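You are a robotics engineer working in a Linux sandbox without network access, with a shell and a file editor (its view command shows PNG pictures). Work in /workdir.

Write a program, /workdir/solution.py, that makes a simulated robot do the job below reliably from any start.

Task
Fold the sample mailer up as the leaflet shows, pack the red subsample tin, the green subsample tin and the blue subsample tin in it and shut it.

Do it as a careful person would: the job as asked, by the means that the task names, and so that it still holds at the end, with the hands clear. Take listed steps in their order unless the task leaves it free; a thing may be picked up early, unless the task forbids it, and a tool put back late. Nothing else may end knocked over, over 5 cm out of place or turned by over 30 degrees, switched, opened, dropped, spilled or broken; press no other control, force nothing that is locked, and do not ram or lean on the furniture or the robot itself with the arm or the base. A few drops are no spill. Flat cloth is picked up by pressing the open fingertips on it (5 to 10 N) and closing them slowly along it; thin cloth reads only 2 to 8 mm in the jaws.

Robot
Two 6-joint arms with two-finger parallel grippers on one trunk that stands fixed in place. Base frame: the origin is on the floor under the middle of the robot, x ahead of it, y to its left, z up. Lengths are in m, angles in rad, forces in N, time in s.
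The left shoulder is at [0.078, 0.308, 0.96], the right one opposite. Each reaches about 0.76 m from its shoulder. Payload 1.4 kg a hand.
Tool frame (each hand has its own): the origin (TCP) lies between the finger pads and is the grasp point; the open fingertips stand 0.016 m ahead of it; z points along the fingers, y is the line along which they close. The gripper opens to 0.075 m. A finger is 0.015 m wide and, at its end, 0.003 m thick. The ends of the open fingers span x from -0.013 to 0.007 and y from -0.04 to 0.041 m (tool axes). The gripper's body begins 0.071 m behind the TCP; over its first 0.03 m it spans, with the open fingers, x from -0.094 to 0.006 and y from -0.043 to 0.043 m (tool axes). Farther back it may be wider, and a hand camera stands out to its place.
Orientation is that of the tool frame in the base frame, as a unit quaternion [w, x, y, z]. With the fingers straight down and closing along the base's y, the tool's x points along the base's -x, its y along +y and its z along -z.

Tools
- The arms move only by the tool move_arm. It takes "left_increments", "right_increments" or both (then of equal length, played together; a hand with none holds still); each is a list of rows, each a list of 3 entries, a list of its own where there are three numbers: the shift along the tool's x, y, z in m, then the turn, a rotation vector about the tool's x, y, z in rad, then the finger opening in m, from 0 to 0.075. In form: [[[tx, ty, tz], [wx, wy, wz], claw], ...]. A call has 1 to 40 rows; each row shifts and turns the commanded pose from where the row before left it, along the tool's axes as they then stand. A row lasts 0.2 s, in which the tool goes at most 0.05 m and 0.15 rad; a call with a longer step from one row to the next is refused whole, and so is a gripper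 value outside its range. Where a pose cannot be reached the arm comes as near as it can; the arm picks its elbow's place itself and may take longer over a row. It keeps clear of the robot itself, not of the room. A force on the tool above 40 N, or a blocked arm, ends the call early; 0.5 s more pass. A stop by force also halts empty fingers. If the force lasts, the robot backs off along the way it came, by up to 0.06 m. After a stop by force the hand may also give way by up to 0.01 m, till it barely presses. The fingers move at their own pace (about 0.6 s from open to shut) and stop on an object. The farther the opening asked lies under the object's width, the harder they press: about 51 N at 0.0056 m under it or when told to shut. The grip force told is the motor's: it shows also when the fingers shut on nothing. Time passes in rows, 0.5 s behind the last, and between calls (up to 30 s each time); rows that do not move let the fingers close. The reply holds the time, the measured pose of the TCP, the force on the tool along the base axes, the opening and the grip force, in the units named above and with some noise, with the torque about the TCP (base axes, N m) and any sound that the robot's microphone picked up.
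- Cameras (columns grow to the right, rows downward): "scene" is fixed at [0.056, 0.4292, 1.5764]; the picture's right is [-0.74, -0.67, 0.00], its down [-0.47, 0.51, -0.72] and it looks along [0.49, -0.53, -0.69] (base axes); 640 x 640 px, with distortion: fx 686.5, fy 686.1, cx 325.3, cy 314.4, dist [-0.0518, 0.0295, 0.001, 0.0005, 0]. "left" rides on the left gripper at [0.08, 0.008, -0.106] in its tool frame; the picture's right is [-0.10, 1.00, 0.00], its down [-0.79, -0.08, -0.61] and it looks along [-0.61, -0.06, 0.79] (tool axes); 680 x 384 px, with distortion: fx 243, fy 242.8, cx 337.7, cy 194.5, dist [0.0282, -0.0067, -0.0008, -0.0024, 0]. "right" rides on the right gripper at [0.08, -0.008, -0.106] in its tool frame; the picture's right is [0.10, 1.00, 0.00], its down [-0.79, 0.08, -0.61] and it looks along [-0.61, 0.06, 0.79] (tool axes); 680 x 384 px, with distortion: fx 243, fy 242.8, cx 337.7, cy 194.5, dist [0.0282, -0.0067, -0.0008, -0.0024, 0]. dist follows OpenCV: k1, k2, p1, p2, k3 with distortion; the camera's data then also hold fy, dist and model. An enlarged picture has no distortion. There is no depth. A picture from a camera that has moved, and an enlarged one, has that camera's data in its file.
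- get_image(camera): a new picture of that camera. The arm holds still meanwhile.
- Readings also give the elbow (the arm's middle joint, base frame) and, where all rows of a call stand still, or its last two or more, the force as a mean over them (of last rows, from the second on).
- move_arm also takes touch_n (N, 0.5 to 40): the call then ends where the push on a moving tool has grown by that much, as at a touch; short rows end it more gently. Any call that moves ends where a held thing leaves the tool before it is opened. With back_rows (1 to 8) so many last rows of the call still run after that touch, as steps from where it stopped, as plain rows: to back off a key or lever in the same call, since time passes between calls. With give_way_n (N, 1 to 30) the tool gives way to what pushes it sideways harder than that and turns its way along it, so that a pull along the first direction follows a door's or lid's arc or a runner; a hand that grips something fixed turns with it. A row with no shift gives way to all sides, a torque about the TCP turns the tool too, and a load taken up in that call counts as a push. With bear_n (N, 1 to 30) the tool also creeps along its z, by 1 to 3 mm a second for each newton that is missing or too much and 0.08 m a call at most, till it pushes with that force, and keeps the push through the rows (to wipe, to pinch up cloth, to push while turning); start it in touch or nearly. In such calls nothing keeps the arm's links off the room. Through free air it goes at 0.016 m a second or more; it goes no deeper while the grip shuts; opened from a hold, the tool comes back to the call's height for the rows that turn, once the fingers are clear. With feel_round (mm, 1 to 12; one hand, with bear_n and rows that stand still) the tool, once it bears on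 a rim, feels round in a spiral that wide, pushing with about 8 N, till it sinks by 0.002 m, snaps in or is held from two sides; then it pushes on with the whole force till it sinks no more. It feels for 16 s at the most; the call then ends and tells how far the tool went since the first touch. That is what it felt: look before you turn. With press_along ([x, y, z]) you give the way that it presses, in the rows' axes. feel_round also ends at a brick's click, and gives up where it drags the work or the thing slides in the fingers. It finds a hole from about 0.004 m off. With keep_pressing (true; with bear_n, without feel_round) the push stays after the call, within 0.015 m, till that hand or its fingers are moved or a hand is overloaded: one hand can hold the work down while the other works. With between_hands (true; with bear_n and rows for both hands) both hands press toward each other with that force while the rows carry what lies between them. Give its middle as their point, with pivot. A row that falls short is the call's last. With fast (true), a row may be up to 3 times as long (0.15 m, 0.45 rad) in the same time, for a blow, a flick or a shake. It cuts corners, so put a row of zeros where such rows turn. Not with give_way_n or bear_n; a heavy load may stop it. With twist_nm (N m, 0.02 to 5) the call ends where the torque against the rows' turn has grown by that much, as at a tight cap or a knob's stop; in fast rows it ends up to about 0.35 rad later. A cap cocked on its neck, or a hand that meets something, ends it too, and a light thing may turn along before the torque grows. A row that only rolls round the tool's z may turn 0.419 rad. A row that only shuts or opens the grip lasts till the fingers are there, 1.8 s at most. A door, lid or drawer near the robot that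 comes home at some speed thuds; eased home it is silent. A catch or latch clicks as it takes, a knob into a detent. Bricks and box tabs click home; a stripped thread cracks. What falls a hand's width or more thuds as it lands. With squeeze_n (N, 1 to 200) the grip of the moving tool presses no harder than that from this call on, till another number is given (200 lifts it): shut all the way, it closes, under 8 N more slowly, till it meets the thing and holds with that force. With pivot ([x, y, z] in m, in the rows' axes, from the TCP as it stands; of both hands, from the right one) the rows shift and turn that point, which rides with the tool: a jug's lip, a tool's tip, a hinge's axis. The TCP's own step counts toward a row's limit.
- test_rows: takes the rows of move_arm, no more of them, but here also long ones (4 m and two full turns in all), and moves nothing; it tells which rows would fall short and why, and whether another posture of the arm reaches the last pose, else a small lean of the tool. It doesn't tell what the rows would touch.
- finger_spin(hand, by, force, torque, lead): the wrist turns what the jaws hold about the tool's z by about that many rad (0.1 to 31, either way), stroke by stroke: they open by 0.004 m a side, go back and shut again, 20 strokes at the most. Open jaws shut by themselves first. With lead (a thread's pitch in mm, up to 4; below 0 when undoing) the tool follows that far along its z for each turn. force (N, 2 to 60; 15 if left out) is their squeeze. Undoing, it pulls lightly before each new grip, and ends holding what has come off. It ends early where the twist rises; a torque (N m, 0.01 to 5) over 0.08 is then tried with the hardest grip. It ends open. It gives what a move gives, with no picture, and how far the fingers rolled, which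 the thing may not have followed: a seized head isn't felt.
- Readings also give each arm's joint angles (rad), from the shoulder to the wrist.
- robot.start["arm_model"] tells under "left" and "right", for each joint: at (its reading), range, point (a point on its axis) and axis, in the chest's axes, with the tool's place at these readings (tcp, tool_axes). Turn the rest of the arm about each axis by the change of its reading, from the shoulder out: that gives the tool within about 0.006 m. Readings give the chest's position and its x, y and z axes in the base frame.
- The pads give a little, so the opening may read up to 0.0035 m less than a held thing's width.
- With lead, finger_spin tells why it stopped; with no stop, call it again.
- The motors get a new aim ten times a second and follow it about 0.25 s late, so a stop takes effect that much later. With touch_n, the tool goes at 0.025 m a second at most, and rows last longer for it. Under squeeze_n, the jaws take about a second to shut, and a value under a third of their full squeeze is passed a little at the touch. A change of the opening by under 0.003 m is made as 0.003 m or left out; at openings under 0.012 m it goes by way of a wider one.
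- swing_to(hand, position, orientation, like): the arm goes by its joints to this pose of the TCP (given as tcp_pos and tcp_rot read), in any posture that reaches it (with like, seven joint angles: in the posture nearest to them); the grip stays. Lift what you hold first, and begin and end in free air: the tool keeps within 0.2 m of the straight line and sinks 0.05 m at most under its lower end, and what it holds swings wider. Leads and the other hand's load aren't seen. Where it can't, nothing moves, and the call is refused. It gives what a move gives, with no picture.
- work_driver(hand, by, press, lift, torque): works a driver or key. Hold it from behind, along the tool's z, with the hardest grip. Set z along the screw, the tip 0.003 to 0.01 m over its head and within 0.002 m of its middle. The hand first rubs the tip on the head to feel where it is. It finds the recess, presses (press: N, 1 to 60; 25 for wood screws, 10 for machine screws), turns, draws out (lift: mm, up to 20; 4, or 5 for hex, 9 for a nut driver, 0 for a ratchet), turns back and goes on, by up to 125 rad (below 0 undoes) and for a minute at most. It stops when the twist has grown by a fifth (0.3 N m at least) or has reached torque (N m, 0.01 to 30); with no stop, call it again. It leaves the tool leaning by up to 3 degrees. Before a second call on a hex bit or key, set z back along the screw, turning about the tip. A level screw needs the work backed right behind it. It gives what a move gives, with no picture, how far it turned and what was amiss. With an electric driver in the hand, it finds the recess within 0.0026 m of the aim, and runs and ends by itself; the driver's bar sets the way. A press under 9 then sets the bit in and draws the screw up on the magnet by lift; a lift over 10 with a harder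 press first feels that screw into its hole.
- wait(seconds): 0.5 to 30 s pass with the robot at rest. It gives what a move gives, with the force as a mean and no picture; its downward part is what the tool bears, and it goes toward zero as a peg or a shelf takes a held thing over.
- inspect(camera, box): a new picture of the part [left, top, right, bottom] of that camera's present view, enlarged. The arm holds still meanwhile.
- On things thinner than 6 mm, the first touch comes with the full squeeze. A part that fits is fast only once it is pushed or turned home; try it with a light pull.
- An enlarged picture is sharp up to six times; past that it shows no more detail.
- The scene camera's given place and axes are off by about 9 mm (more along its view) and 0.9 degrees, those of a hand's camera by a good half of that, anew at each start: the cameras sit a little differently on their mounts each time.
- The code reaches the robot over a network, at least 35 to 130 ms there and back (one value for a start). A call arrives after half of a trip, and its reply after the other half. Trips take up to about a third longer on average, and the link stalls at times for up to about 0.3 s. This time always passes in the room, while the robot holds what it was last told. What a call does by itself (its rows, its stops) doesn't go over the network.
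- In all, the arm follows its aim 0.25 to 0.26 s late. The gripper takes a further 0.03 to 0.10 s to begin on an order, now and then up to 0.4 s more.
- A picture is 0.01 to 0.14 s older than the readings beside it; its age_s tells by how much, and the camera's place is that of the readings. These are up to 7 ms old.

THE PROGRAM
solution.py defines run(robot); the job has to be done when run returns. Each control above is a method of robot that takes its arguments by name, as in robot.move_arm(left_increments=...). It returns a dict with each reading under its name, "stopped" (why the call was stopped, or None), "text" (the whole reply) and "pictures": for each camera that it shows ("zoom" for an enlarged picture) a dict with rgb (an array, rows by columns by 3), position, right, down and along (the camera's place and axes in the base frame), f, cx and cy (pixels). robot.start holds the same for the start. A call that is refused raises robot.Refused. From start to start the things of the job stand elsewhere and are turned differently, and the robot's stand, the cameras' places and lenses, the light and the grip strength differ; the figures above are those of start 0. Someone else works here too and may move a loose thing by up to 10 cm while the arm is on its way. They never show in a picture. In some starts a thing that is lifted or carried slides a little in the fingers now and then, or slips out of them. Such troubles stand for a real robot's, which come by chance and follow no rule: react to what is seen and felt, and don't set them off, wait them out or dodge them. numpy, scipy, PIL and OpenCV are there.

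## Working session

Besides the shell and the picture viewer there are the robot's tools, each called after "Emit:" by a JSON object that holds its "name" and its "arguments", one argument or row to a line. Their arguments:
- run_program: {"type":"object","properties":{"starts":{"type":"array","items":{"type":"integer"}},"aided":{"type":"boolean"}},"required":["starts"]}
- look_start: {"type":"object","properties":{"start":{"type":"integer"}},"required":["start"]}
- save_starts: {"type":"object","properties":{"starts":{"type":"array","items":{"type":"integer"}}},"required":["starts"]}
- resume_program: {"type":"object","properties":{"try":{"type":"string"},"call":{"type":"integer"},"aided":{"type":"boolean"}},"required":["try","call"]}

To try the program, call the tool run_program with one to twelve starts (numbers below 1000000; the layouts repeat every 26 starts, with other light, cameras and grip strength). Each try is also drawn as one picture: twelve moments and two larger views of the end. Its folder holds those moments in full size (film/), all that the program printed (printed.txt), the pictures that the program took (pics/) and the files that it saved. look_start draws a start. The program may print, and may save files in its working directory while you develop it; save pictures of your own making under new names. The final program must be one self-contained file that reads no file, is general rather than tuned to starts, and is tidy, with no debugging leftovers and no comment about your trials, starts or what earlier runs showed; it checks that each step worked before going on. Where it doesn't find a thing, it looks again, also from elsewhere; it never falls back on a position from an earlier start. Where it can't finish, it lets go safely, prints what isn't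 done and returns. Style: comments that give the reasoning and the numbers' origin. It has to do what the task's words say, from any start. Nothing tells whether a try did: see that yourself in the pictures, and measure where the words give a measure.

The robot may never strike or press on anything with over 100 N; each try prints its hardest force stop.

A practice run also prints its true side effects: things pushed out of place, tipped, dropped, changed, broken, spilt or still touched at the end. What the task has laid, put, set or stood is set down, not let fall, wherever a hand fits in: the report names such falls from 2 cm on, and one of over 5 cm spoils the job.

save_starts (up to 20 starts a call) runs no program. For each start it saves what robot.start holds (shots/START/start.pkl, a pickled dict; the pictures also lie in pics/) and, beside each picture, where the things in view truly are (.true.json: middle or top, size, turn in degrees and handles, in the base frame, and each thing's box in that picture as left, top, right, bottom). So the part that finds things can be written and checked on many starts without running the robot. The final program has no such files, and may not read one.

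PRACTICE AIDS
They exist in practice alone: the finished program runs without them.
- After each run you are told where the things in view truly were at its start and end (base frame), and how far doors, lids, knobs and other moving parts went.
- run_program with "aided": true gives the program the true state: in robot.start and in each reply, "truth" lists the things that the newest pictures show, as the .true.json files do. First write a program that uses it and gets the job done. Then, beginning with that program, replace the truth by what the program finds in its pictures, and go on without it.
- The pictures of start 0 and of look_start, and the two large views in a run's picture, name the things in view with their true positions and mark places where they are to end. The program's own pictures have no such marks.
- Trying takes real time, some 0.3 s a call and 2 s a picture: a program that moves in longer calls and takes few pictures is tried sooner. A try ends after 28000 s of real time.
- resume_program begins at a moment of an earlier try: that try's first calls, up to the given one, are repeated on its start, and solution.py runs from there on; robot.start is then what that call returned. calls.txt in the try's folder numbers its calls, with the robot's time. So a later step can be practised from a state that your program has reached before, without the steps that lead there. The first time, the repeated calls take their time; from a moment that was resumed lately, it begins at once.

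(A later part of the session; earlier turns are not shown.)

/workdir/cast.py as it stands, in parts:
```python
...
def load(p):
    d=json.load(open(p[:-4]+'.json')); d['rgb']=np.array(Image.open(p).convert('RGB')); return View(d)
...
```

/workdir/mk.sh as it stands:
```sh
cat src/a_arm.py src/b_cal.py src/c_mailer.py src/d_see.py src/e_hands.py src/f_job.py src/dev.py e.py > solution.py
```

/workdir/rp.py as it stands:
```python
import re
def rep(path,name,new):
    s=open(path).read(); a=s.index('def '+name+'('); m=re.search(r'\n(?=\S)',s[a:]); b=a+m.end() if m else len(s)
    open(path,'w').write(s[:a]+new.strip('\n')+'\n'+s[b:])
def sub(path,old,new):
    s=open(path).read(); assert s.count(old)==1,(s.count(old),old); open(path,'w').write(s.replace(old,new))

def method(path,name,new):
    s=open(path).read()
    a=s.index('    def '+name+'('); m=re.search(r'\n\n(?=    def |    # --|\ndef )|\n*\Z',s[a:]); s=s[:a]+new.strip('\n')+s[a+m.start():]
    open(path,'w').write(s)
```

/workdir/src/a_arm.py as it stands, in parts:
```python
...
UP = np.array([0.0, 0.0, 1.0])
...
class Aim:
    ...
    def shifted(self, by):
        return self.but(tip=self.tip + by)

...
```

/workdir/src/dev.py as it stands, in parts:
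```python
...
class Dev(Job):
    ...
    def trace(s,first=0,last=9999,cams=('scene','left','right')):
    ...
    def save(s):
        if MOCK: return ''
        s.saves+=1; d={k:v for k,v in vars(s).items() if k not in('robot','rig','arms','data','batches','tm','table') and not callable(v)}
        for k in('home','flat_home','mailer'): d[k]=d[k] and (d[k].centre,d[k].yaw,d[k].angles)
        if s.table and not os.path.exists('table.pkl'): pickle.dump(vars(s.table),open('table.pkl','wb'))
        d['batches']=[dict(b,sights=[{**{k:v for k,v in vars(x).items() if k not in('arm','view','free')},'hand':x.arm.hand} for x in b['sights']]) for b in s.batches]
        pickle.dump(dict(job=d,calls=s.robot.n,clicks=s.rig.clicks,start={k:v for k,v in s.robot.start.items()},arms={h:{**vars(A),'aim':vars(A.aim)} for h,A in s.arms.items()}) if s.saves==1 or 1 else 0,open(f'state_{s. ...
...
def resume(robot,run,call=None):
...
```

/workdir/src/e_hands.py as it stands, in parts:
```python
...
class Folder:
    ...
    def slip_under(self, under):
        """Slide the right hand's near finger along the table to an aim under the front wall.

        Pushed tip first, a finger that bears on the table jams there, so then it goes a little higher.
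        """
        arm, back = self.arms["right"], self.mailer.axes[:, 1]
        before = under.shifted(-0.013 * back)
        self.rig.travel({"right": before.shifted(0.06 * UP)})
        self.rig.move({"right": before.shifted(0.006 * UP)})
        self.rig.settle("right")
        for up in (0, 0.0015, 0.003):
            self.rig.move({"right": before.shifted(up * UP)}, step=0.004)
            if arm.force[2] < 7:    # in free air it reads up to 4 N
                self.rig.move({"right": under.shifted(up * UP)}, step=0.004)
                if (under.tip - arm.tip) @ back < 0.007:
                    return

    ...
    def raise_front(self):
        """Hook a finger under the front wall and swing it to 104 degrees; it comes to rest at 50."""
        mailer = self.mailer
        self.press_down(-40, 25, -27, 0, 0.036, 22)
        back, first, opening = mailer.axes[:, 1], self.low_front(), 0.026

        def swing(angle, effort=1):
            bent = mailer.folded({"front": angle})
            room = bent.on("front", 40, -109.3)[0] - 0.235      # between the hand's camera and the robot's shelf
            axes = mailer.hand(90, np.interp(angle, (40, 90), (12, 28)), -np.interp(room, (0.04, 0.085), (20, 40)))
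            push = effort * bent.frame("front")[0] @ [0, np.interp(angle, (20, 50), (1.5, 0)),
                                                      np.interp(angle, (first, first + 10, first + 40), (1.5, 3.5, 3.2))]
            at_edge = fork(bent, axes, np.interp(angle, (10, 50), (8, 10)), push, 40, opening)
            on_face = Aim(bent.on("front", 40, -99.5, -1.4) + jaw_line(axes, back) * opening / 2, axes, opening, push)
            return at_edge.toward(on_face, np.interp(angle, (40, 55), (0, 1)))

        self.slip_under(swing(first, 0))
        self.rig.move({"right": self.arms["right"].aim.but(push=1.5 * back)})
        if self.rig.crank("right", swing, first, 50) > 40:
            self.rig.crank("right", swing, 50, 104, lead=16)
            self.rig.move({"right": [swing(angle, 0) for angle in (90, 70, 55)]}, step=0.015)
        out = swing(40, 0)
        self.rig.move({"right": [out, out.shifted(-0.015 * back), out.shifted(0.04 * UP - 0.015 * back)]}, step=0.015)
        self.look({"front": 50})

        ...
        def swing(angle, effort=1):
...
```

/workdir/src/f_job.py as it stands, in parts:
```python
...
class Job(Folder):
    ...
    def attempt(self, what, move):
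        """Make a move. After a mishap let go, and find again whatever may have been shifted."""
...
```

```bash
cd /workdir && python3 odd.py 148 | cut -c1-280 | grep -v "^MB"
```

```text
== 148_start138 layout 8
549 pack the red tin| 558 M-5,2,-1 | FAR 570 left hand out of reach, approached as far as the arm can row 1 (row 1: the arm can't take that pose from this posture; short by 0.0 m and 0.07 rad) | swing 571 l [0 0 0] 0.8 | swing 572 r [ 0 0 -1] 0.8 | TROUBLE 572 an arm fell short o
DONE
== 148_start140 layout 10
72 slide the blank within reach | 79 M56,9,91 | 86 M38,-43,33 | 93 M11,-51,5 | 100 M3,-11,2 
100 slide the blank within reach | 107 M0,-4,1 
DONE
== 148_start141 layout 11
172 raise the front wall | STOP 176 row 4 (right hand): force at 40 N (the readin | swing 177 l [ 1 -1 1] 0.7 | swing 178 r [0 0 0] 0.8 | TROUBLE 178 row 4 (right hand): the force on t raise_front/slip_under/_logged/move/send/heed | 187 M2,8,0 
187 raise the front wall | 214 M5,12,3 fw=50 
DONE
== 148_start142 layout 12
DONE
== 148_start143 layout 13
170 crease the back wall | 210 M2,-2,1 fw=12 bw=2 
210 crease the back wall | 251 M2,-2,1 fw=12 bw=2 
DONE
== 148_start144 layout 14
507 pack the red tin| 519 M-6,7,0 | 534 M-7,7,0 | no green 543 0.72 | tins(13) r[-2 -6] g[-3 2] b[-1 2] @[ 7 -2]
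547 pack the red tin | 561 M-7,7,0 | tins(9) r[-4 -7] g[0 0] b[ 1 -3] @[ 8 -1]
DONE
== 148_start147 layout 17
36 put the red tin aside | draw red | 51 M-54,18,-0 | no green 56 0.49
58 put the red tin aside| no red 74 0.65
174 crease the front wall | 186 M-6,-5,-1 fw=2 
186 crease the front wall | 196 M-7,-10,-1 fw=2 
628 pack the green tin| 644 M3,-0,2 | swing 646 l [0 0 0] 0.8 | swing 647 r [0 0 0] 0.7 | TROUBLE 647 a tin slipped out of the fingers 0.0 0.0199 pack/set_in/carry | 653 M2,0,2 | no green 658 0.41
660 pack the green tin| 674 M3,1,2 | 689 M1,1,2 | tins(6) r[ 0 -1] g[ 2 -2] b[1 0] @[ 3 -2] @[-45 2]
DONE
== 148_start148 layout 18
36 put the red tin aside| STOP 50 row 6 (left hand): the held thing left the to | swing 51 l [0 0 0] 0.7 | swing 52 r [0 0 0] 0.8 | TROUBLE 52 a tin slipped out of the fingers 0.0 0.02 put_aside/carry | 58 M31,66,-166 | no red 62 0.68| tins(8) r[42 67] g[ 0 -1] b[ 1 -1]
66 put the red tin aside| no red 85 0.23
130 slide the blank within reach | 137 M-6,55,-166 | 144 M-58,4,-92 | 151 M-22,-51,-10 | 158 M-5,-9,-2 
158 slide the blank within reach | 165 M-1,-0,-0 
606 pack the red tin| TROUBLE 612 the red tin is not where it was 0.0718 0.02 pack/set_in/pick_tin/pick_tin | 618 M-6,1,2 
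623 pack the red tin| 639 M-5,1,2 | 656 M-6,1,2 | no red 660 0.29
DONE
== 148_start149 layout 19
178 crease the front wall | 191 M-3,-4,-1 fw=3 
191 crease the front wall | 201 M-3,-6,-1 fw=7 
612 pack the blue tin| TROUBLE 618 the blue tin is not where it was 0.0197 0.0721 pack/set_in/pick_tin/pick_tin | 624 M1,1,-2 | tins(6) r[0 1] g[ 0 -1] b[-56 -29] @[ 3 -2] @[-46 -2]
630 pack the blue tin| 641 M0,2,-2 | 650 M1,2,-2 | no blue 656 0.73
DONE
== 148_start150 layout 20
67 slide the blank within reach | 74 M34,37,147 | 81 M67,4,108 | 88 M64,-45,43 | 95 M19,-63,7 
95 slide the blank within reach | 102 M5,-9,2 | 109 M-0,-1,1 
177 crease the back wall | 215 M2,-0,3 fw=16 bw=31 fw!9 
270 fold the right back ear in | 278 M-6,2,0 fw=87 | 294 M-7,2,0 bw=80 rbe=16 
294 fold the right back ear in | 305 M-7,2,-0 rbe=59 
534 pack the red tin| TROUBLE 536 the red tin is not where it was 0.0719 0.02 pack/set_in/pick_tin/pick_tin | 542 M-3,2,0 
547 pack the red tin | 559 M-3,2,0 
DONE
== 148_start153 layout 23
534 pack the green tin| TROUBLE 539 the green tin is not where it was 0.0722 0.0199 pack/set_in/pick_tin/pick_tin | 545 M-4,9,-1 
550 pack the green tin| 566 M-4,9,-1 | 575 M-5,9,-1 
DONE
== 148_start155 layout 25
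DONE
```

```bash
cd /workdir && sed -n '/^549 pack/,/^6[0-9][0-9] pack the blue/p' runs/148_start138/log.txt | cut -c1-150 | head -24; echo; sed -n '/^507 pack/,/pack the green/p' runs/148_start144/log.txt | cut -c1-150; for r in 148:606 150:534 153:534; do echo; sed -n "/^${r#*:} pack/,+4p" runs/148_start${r%:*}/log.txt | cut -c1-150; done; python3 - <<'E'
import pickle,numpy as np
np.set_printoptions(precision=2,suppress=True,linewidth=200)
for d,a,b in(('148_start138',559,571),('148_start141',172,200),('148_start143',176,200)):
    print(d)
    for m in pickle.load(open(f'runs/{d}/moves.pkl','rb')):
        if a<=m['call']<=b: print(m['call'],m['h'][0],m['by'][-1],'at',np.round(m['at']*1000).astype(int),'miss',np.round(m['tip']*1000).astype(int),'F',np.round(m['F']).astype(int),m.get('q','') if d[-1]=='8' else '')
E
```

```text
549 pack the red tin
   grip L6 tip0,0 w40.9
   558 M-5,2,-1    
  FAR 570 left hand out of reach, approached as far as the arm can row 1 (row 1: the arm can't take that pose from this posture; short by 0.0 m and 0.
   swing 571 l [0 0 0] 0.8
   swing 572 r [ 0  0 -1] 0.8
  TROUBLE 572 an arm fell short of its way pack/set_in/jaws/send/heed
   578 M-6,1,-1    
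   no green 582 0.71
   no green 587 0.74
   tins(13) r[ -30 -345] g[-4 -1] b[2 0] @[1 1]
591 pack the green tin
   grip L22 tip0,0 w40.9
   611 M-5,1,-1    
   626 M-6,1,-1    
   tins(5) r[1 0] g[-5  3] b[-1  0] @[2 2] @[-49  -4]
631 pack the blue tin

507 pack the red tin
   grip L26 tip0,0 w40.6
   519 M-6,7,0    
   534 M-7,7,0    
   no red 537 0.21
   no green 543 0.72
   tins(13) r[-2 -6] g[-3  2] b[-1  2] @[ 7 -2]
547 pack the red tin
   561 M-7,7,0    
   no red 564 0.20
   tins(9) r[-4 -7] g[0 0] b[ 1 -3] @[ 8 -1]
570 pack the red tin
   583 M-7,7,0    
   no red 586 0.20
   tins(9) r[3 1] g[0 1] b[-1  2] @[-1  5]
592 pack the green tin

606 pack the red tin
   no red 612 0.15
  TROUBLE 612 the red tin is not where it was 0.0718 0.02 pack/set_in/pick_tin/pick_tin
   618 M-6,1,2    
   tins(5) r[-45  46] g[0 0] b[0 0]

534 pack the red tin
   no red 536 0.14
  TROUBLE 536 the red tin is not where it was 0.0719 0.02 pack/set_in/pick_tin/pick_tin
   542 M-3,2,0    
   tins(5) r[-70 -15] g[-1  0] b[0 0]

534 pack the green tin
   no green 539 0.19
  TROUBLE 539 the green tin is not where it was 0.0722 0.0199 pack/set_in/pick_tin/pick_tin
   545 M-4,9,-1    
   tins(5) r[0 0] g[  2 -58] b[0 0] @[ 4 -1]
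148_start138
559 l carry at [423 -26 770] miss [-1  2 -6] F [-5  3  1] [ 0.78  1.08  0.93  1.01  1.53 -0.88]
563 l settle at [423 -26 770] miss [ 2 -1 -1] F [-2  3  2] 
564 l carry at [423 -26 753] miss [-1  1 -3] F [1 1 2] [ 0.79  1.1   0.96  0.97  1.53 -0.88]
567 l settle at [423 -26 753] miss [ 0 -1  0] F [ 1  0 -3] 
568 l carry at [423 -26 747] miss [ 0 -3  2] F [1 0 2] [ 0.79  1.11  0.96  0.95  1.53 -0.88]
569 l settle at [423 -26 747] miss [-1 -2  0] F [ 2 -2  4] 
148_start141
173 r travel at [311 -62 809] miss [ 0 -2 -1] F [1 0 4] 
174 r slip_under at [311 -62 755] miss [ 0 -1  0] F [2 1 3] 
174 r settle at [311 -62 755] miss [ 0 -1  0] F [2 1 3] 
175 r slip_under at [311 -62 749] miss [ 0 -1  2] F [0 0 6] 
179 l back_off at [458   1 751] miss [-3  6 -7] F [ 7 -4 -1] 
180 r back_off at [317 -59 751] miss [ 4 -2  3] F [ 1  3 -1] 
181 l back_off at [459  15 772] miss [ 0  3 -1] F [ 5 -4 -1] 
182 r back_off at [302 -64 770] miss [-1 -2 -1] F [ 4  4 -4] 
183 l back_off at [461  34 801] miss [ 0  1 -1] F [ 2 -1 -2] 
184 r back_off at [282 -72 798] miss [ 0 -2  0] F [ 3  4 -3] 
185 l travel at [350 225 925] miss [0 2 0] F [6 0 0] 
185 r travel at [ 350 -285  925] miss [-1  1  0] F [ 0  1 -3] 
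188 l travel at [456   4 806] miss [2 0 0] F [-7  5  0] 
189 l press_down at [456   4 753] miss [-2  1 -3] F [1 0 2] 
193 l settle at [456   4 753] miss [ 0  0 -1] F [1 0 2] 
194 l press_down at [456   4 746] miss [-2  3 -1] F [-3  1 26] 
195 r travel at [315 -61 809] miss [ 0 -1  0] F [1 0 3] 
196 r slip_under at [315 -61 755] miss [-1 -2 -1] F [2 0 3] 
197 r settle at [315 -61 755] miss [0 1 0] F [ 0 -2 -3] 
198 r slip_under at [315 -61 749] miss [0 2 1] F [ 0 -4  3] 
199 r slip_under at [328 -62 749] miss [1 3 2] F [-3 -4  3] 
200 r raise_front at [328 -62 749] miss [3 4 2] F [-3 -2  3] 
148_start143
176 l settle at [461   5 752] miss [-3  1 -1] F [-8  4  2] 
177 l press_down at [461   5 745] miss [-3 -1 -2] F [ 2 -2 23] 
178 r travel at [262 -82 809] miss [4 6 9] F [0 0 2] 
179 r slip_under at [262 -82 755] miss [0 0 0] F [1 0 3] 
179 r settle at [262 -82 755] miss [0 0 0] F [1 0 3] 
180 r slip_under at [262 -82 749] miss [0 0 0] F [0 0 4] 
181 r slip_under at [275 -83 749] miss [-11   2  -1] F [-10  -4  10] 
182 r slip_under at [262 -82 751] miss [-3 -6 -2] F [ 3  4 -3] 
183 r slip_under at [275 -83 751] miss [ 1  4 -1] F [-4 -3  2] 
184 r follow at [275 -83 749] miss [1 5 0] F [-4 -2  3] 
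185 r follow at [282 -82 749] miss [-5  4 -1] F [-10  -2   6] 
186 r follow at [282 -82 749] miss [-5  4 -1] F [-10  -1   5] 
187 r follow at [282 -82 749] miss [-3  2 -1] F [-9 -3  0] 
188 r follow at [286 -82 761] miss [-4 -2 -2] F [-7  0 -3] 
189 r follow at [291 -83 780] miss [-4 -2 -3] F [-6  0 -3] 
190 r follow at [291 -83 780] miss [-4 -2 -3] F [-7  0 -3] 
191 r follow at [291 -83 780] miss [-4 -2 -2] F [-7  0 -4] 
192 r follow at [301 -84 806] miss [-2  0 -3] F [-6 -1 -2] 
193 r follow at [316 -86 829] miss [7 3 3] F [-3 -1 -4] 
194 r follow at [316 -86 829] miss [8 3 5] F [-2  0 -4] 
195 r follow at [316 -86 829] miss [8 3 6] F [-2 -2 -5] 
196 r follow at [335 -88 849] miss [-1  1 -3] F [-2  2 -5] 
197 r follow at [356 -91 866] miss [-4  0 -2] F [-4 -3 -2] 
198 r follow at [381 -94 879] miss [-3 -1 -1] F [-7 -2 -1] 
199 r follow at [415 -98 889] miss [-1 -1  0] F [-7 -2  0] 
```

```bash
cd /workdir && python3 - <<'E'
from rp import *
sub('src/e_hands.py',"if arm.force[2] < 7:    # in free air it reads up to 4 N","if arm.force[2] < 5:    # in free air it reads up to 4 N")
sub('src/e_hands.py',"self.slip_under(swing(first, 0))","self.slip_under(swing(first, 0).shifted(0.0015 * UP))       # by now the gap is 8 mm or more")
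E
cat > e.py <<'E'
def run(robot):
    s=resume(robot,'148_start143',170)
    s.STRICT=True
    s.trace(7,22,('scene','right'))
    s.attempt('x',s.crack_back)
E
sh mk.sh
```

```text
(no output)
```

Emit:
{"name": "resume_program", "arguments": {
  "try": "148_start143",
  "call": 170,
  "aided": true
}}

```text
start 143: the program ran to its end; ended at 357 s after 68 calls; force stops 0; side effects: mailer is still touched; picture: runs/149_start143/film.png
truly, at the start (base frame, m): sample mailer middle [0.375, -0.171, 0.741], turned -136.0 degrees; subsample tin middle [0.294, 0.106, 0.749], turned -40.0 degrees; sample mailer inside top [0.378, -0.174, 0.743], turned -136.0 degrees; subsample tin middle [0.541, 0.161, 0.749], turned 125.0 degrees; subsample tin middle [0.544, -0.459, 0.749], turned 126.0 degrees; sample mailer right back ear middle [0.348, -0.306, 0.741], turned to 0.0 degrees (shut 90.0, open 0.0); sample mailer right outer wall middle [0.286, -0.255, 0.741], turned to -0.0 degrees (shut 90.0, open 0.0); sample mailer right wall top middle [0.263, -0.278, 0.741], turned to -0.0 degrees (shut 90.0, open 0.0); sample mailer left front ear middle [0.402, -0.036, 0.741], turned to -0.0 degrees (shut 90.0, open 0.0); sample mailer right inner wall middle [0.24, -0.299, 0.741], turned to -0.0 degrees (shut 90.0, open 0.0); sample mailer right lid wing middle [0.411, -0.357, 0.741], turned to 0.0 degrees (shut 90.0, open 0.0); sample mailer front wall middle [0.32, -0.113, 0.741], turned to 0.0 degrees (shut 90.0, open 0.0); sample mailer back wall middle [0.431, -0.229, 0.741], turned to -0.0 degrees (shut 90.0, open 0.0); sample mailer right front ear middle [0.239, -0.191, 0.741], turned to -0.0 degrees (shut 90.0, open 0.0); sample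 mailer lid middle [0.485, -0.286, 0.741], turned to -0.0 degrees (shut 90.0, open 0.0); sample mailer left outer wall middle [0.464, -0.086, 0.741], turned to -0.0 degrees (shut 90.0, open 0.0)
truly, at the end (base frame, m): sample mailer middle [0.373, -0.029, 0.741], turned -95.0 degrees; subsample tin middle [0.292, 0.343, 0.749], turned 9.0 degrees; sample mailer inside top [0.377, -0.029, 0.743], turned -95.0 degrees; subsample tin middle [0.597, 0.242, 0.749], turned 135.0 degrees; subsample tin middle [0.544, -0.459, 0.749], turned 126.0 degrees; sample mailer back wall middle [0.454, -0.036, 0.743], turned to 3.4 degrees (shut 90.0, open 0.0); sample mailer left outer wall middle [0.384, 0.093, 0.742], turned to 0.7 degrees (shut 90.0, open 0.0); sample mailer left back ear middle [0.462, 0.076, 0.743], turned to 0.2 degrees (shut 90.0, open 0.0); sample mailer left wall top middle [0.387, 0.125, 0.742], turned to -0.8 degrees (shut 90.0, open 0.0); sample mailer front wall middle [0.294, -0.022, 0.746], turned to 8.8 degrees (shut 90.0, open 0.0); sample mailer left front ear middle [0.304, 0.09, 0.746], turned to 0.0 degrees (shut 90.0, open 0.0); sample mailer left inner wall middle [0.389, 0.156, 0.749], turned to 13.7 degrees (shut 90.0, open 0.0); sample mailer lid middle [0.532, -0.043, 0.744], turned to -4.0 degrees (shut 90.0, open 0.0); sample mailer left lid wing middle [0.541, 0.06, 0.745], turned to 0.4 degrees (shut 90.0, open 0.0); sample mailer right back ear middle [0.442, -0.148, 0.743], turned to 0.6 degrees (shut 90.0, open 0.0); sample mailer right outer wall middle [0.363, -0.151, 0.742], turned to 0.6 degrees (shut 90.0, open 0.0)
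truly, parts that move: sample mailer right back ear turns from 90 (shut) to 0 (open) degrees: 0 at the start, 0 to 0.6 on the way, 0.6 at the end; sample mailer right outer wall turns from 90 (shut) to 0 (open) degrees: -0 at the start, -0.1 to 2.1 on the way, 0.6 at the end; sample mailer right wall top turns from 90 (shut) to 0 (open) degrees: -0 at the start, -0.8 to 3.6 on the way, -0.7 at the end; sample mailer left front ear turns from 90 (shut) to 0 (open) degrees: -0 at the start, -0.1 to -0 on the way, 0 at the end; sample mailer right inner wall turns from 90 (shut) to 0 (open) degrees: -0 at the start, -0 to 37.7 on the way, 12.9 at the end; sample mailer right lid wing turns from 90 (shut) to 0 (open) degrees: 0 at the start, -0.1 to 0.1 on the way, 0.1 at the end; sample mailer front wall turns from 90 (shut) to 0 (open) degrees: 0 at the start, 0 to 21.3 on the way, 8.8 at the end; sample mailer back wall turns from 90 (shut) to 0 (open) degrees: -0 at the start, -0 to 75.6 on the way, 3.4 at the end
```

```bash
cd /workdir && cat runs/149_start143/log.txt | cut -c1-150; ls runs/149_start143/pics | grep png | tr '\n' ' '
```

```text
170 x
#7 Lslip_ r[ 1 0 -2] M-1,0,-0 liw=14
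#8 Lslip_ r[-4 0 1] M-1,0,-0 
#9 Lfollo r[-4 0 1] M-1,0,-0 
#10 Lfollo r[-2 -5 -1] M-1,0,0 
#11 Lfollo r[-2 -5 -1] M0,0,0 
#12 Lfollo r[-2 -4 -1] M0,0,0 
#13 Lfollo r[ 2 -5 -2] M1,3,1 t2 bw=2 fw=12
#14 Lfollo r[ 2 -5 -2] M1,3,1 t3 
#15 Lfollo r[ 2 -5 -1] M1,3,1 t3 
#16 Lfollo r[ 2 -6 -3] M1,3,1 t8 bw=8 fw=16
#17 Lfollo r[ 3 -5 -2] M1,4,1 t8 
#18 Lfollo r[ 3 -5 -1] M2,4,1 t8 
#19 Lfollo r[ 2 -4 -3] M1,6,2 t17 bw=17 fw=21
#20 Lfollo r[ 2 -3 -2] M1,6,2 t17 
#21 Lfollo r[-2 3 0] M1,11,2 t31 bw=31
#22 Lfollo r[-3 4 2] M1,17,2 t42 bw=42 fw=18
   238 M2,-1,1 fw=10 bw=2   
204_zoom.png 214_scene.png 215_right.png 217_scene.png 218_right.png 220_scene.png 221_right.png 223_scene.png 224_right.png 226_scene.png 227_right.png 229_scene.png 230_right.png 232_scene.png 233_right.png 235_scene.png 236_right.png 238_scene.png 239_right.png 241_scene.png 242_right.png 244_scene.png 245_right.png 247_scene.png 248_right.png 250_scene.png 251_right.png 253_scene.png 254_right.png 256_scene.png 257_right.png 259_scene.png 260_right.png 273_zoom.png 274_zoom.png 
```

```bash
cd /workdir && python3 - <<'E'
from PIL import Image
d='runs/149_start143/pics/'
M=Image.new('RGB',(1280,400))
M.paste(Image.open(d+'214_scene.png').crop((200,150,640,425)).resize((640,400)),(0,0))
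M.paste(Image.open(d+'259_scene.png').crop((200,150,640,425)).resize((640,400)),(640,0))
M.save('v/m.png')
E
grep -n "edge\|crease the back" -A1 runs/148_start143/log.txt | head -14; grep -h "edge" runs/14[48]_*/log.txt | sort | awk '{print $2,$4}' | tr '\n' ';'
```

```text
5:   edge 0.238 near 45 blank [ 0.38 -0.17] -137
6-36 put the red tin aside
--
27:170 crease the back wall
28-   210 M2,-2,1 fw=12 bw=2   
29:210 crease the back wall
30-   251 M2,-2,1 fw=12 bw=2   
31:251 crease the back wall
32-   294 M3,-2,1 fw=11 bw=18   
33:294 crease the back wall
34-   336 M3,-3,1 fw=11 bw=33   
0.232 0;0.238 45;0.242 20;0.244 0;0.252 0;0.274 0;0.276 0;0.278 0;0.278 0;0.280 0;0.282 0;0.284 0;0.288 -10;0.288 -10;0.288 -10;0.320 0;0.332 0;0.332 0;0.332 0;0.340 0;0.374 0;0.388 0;
```

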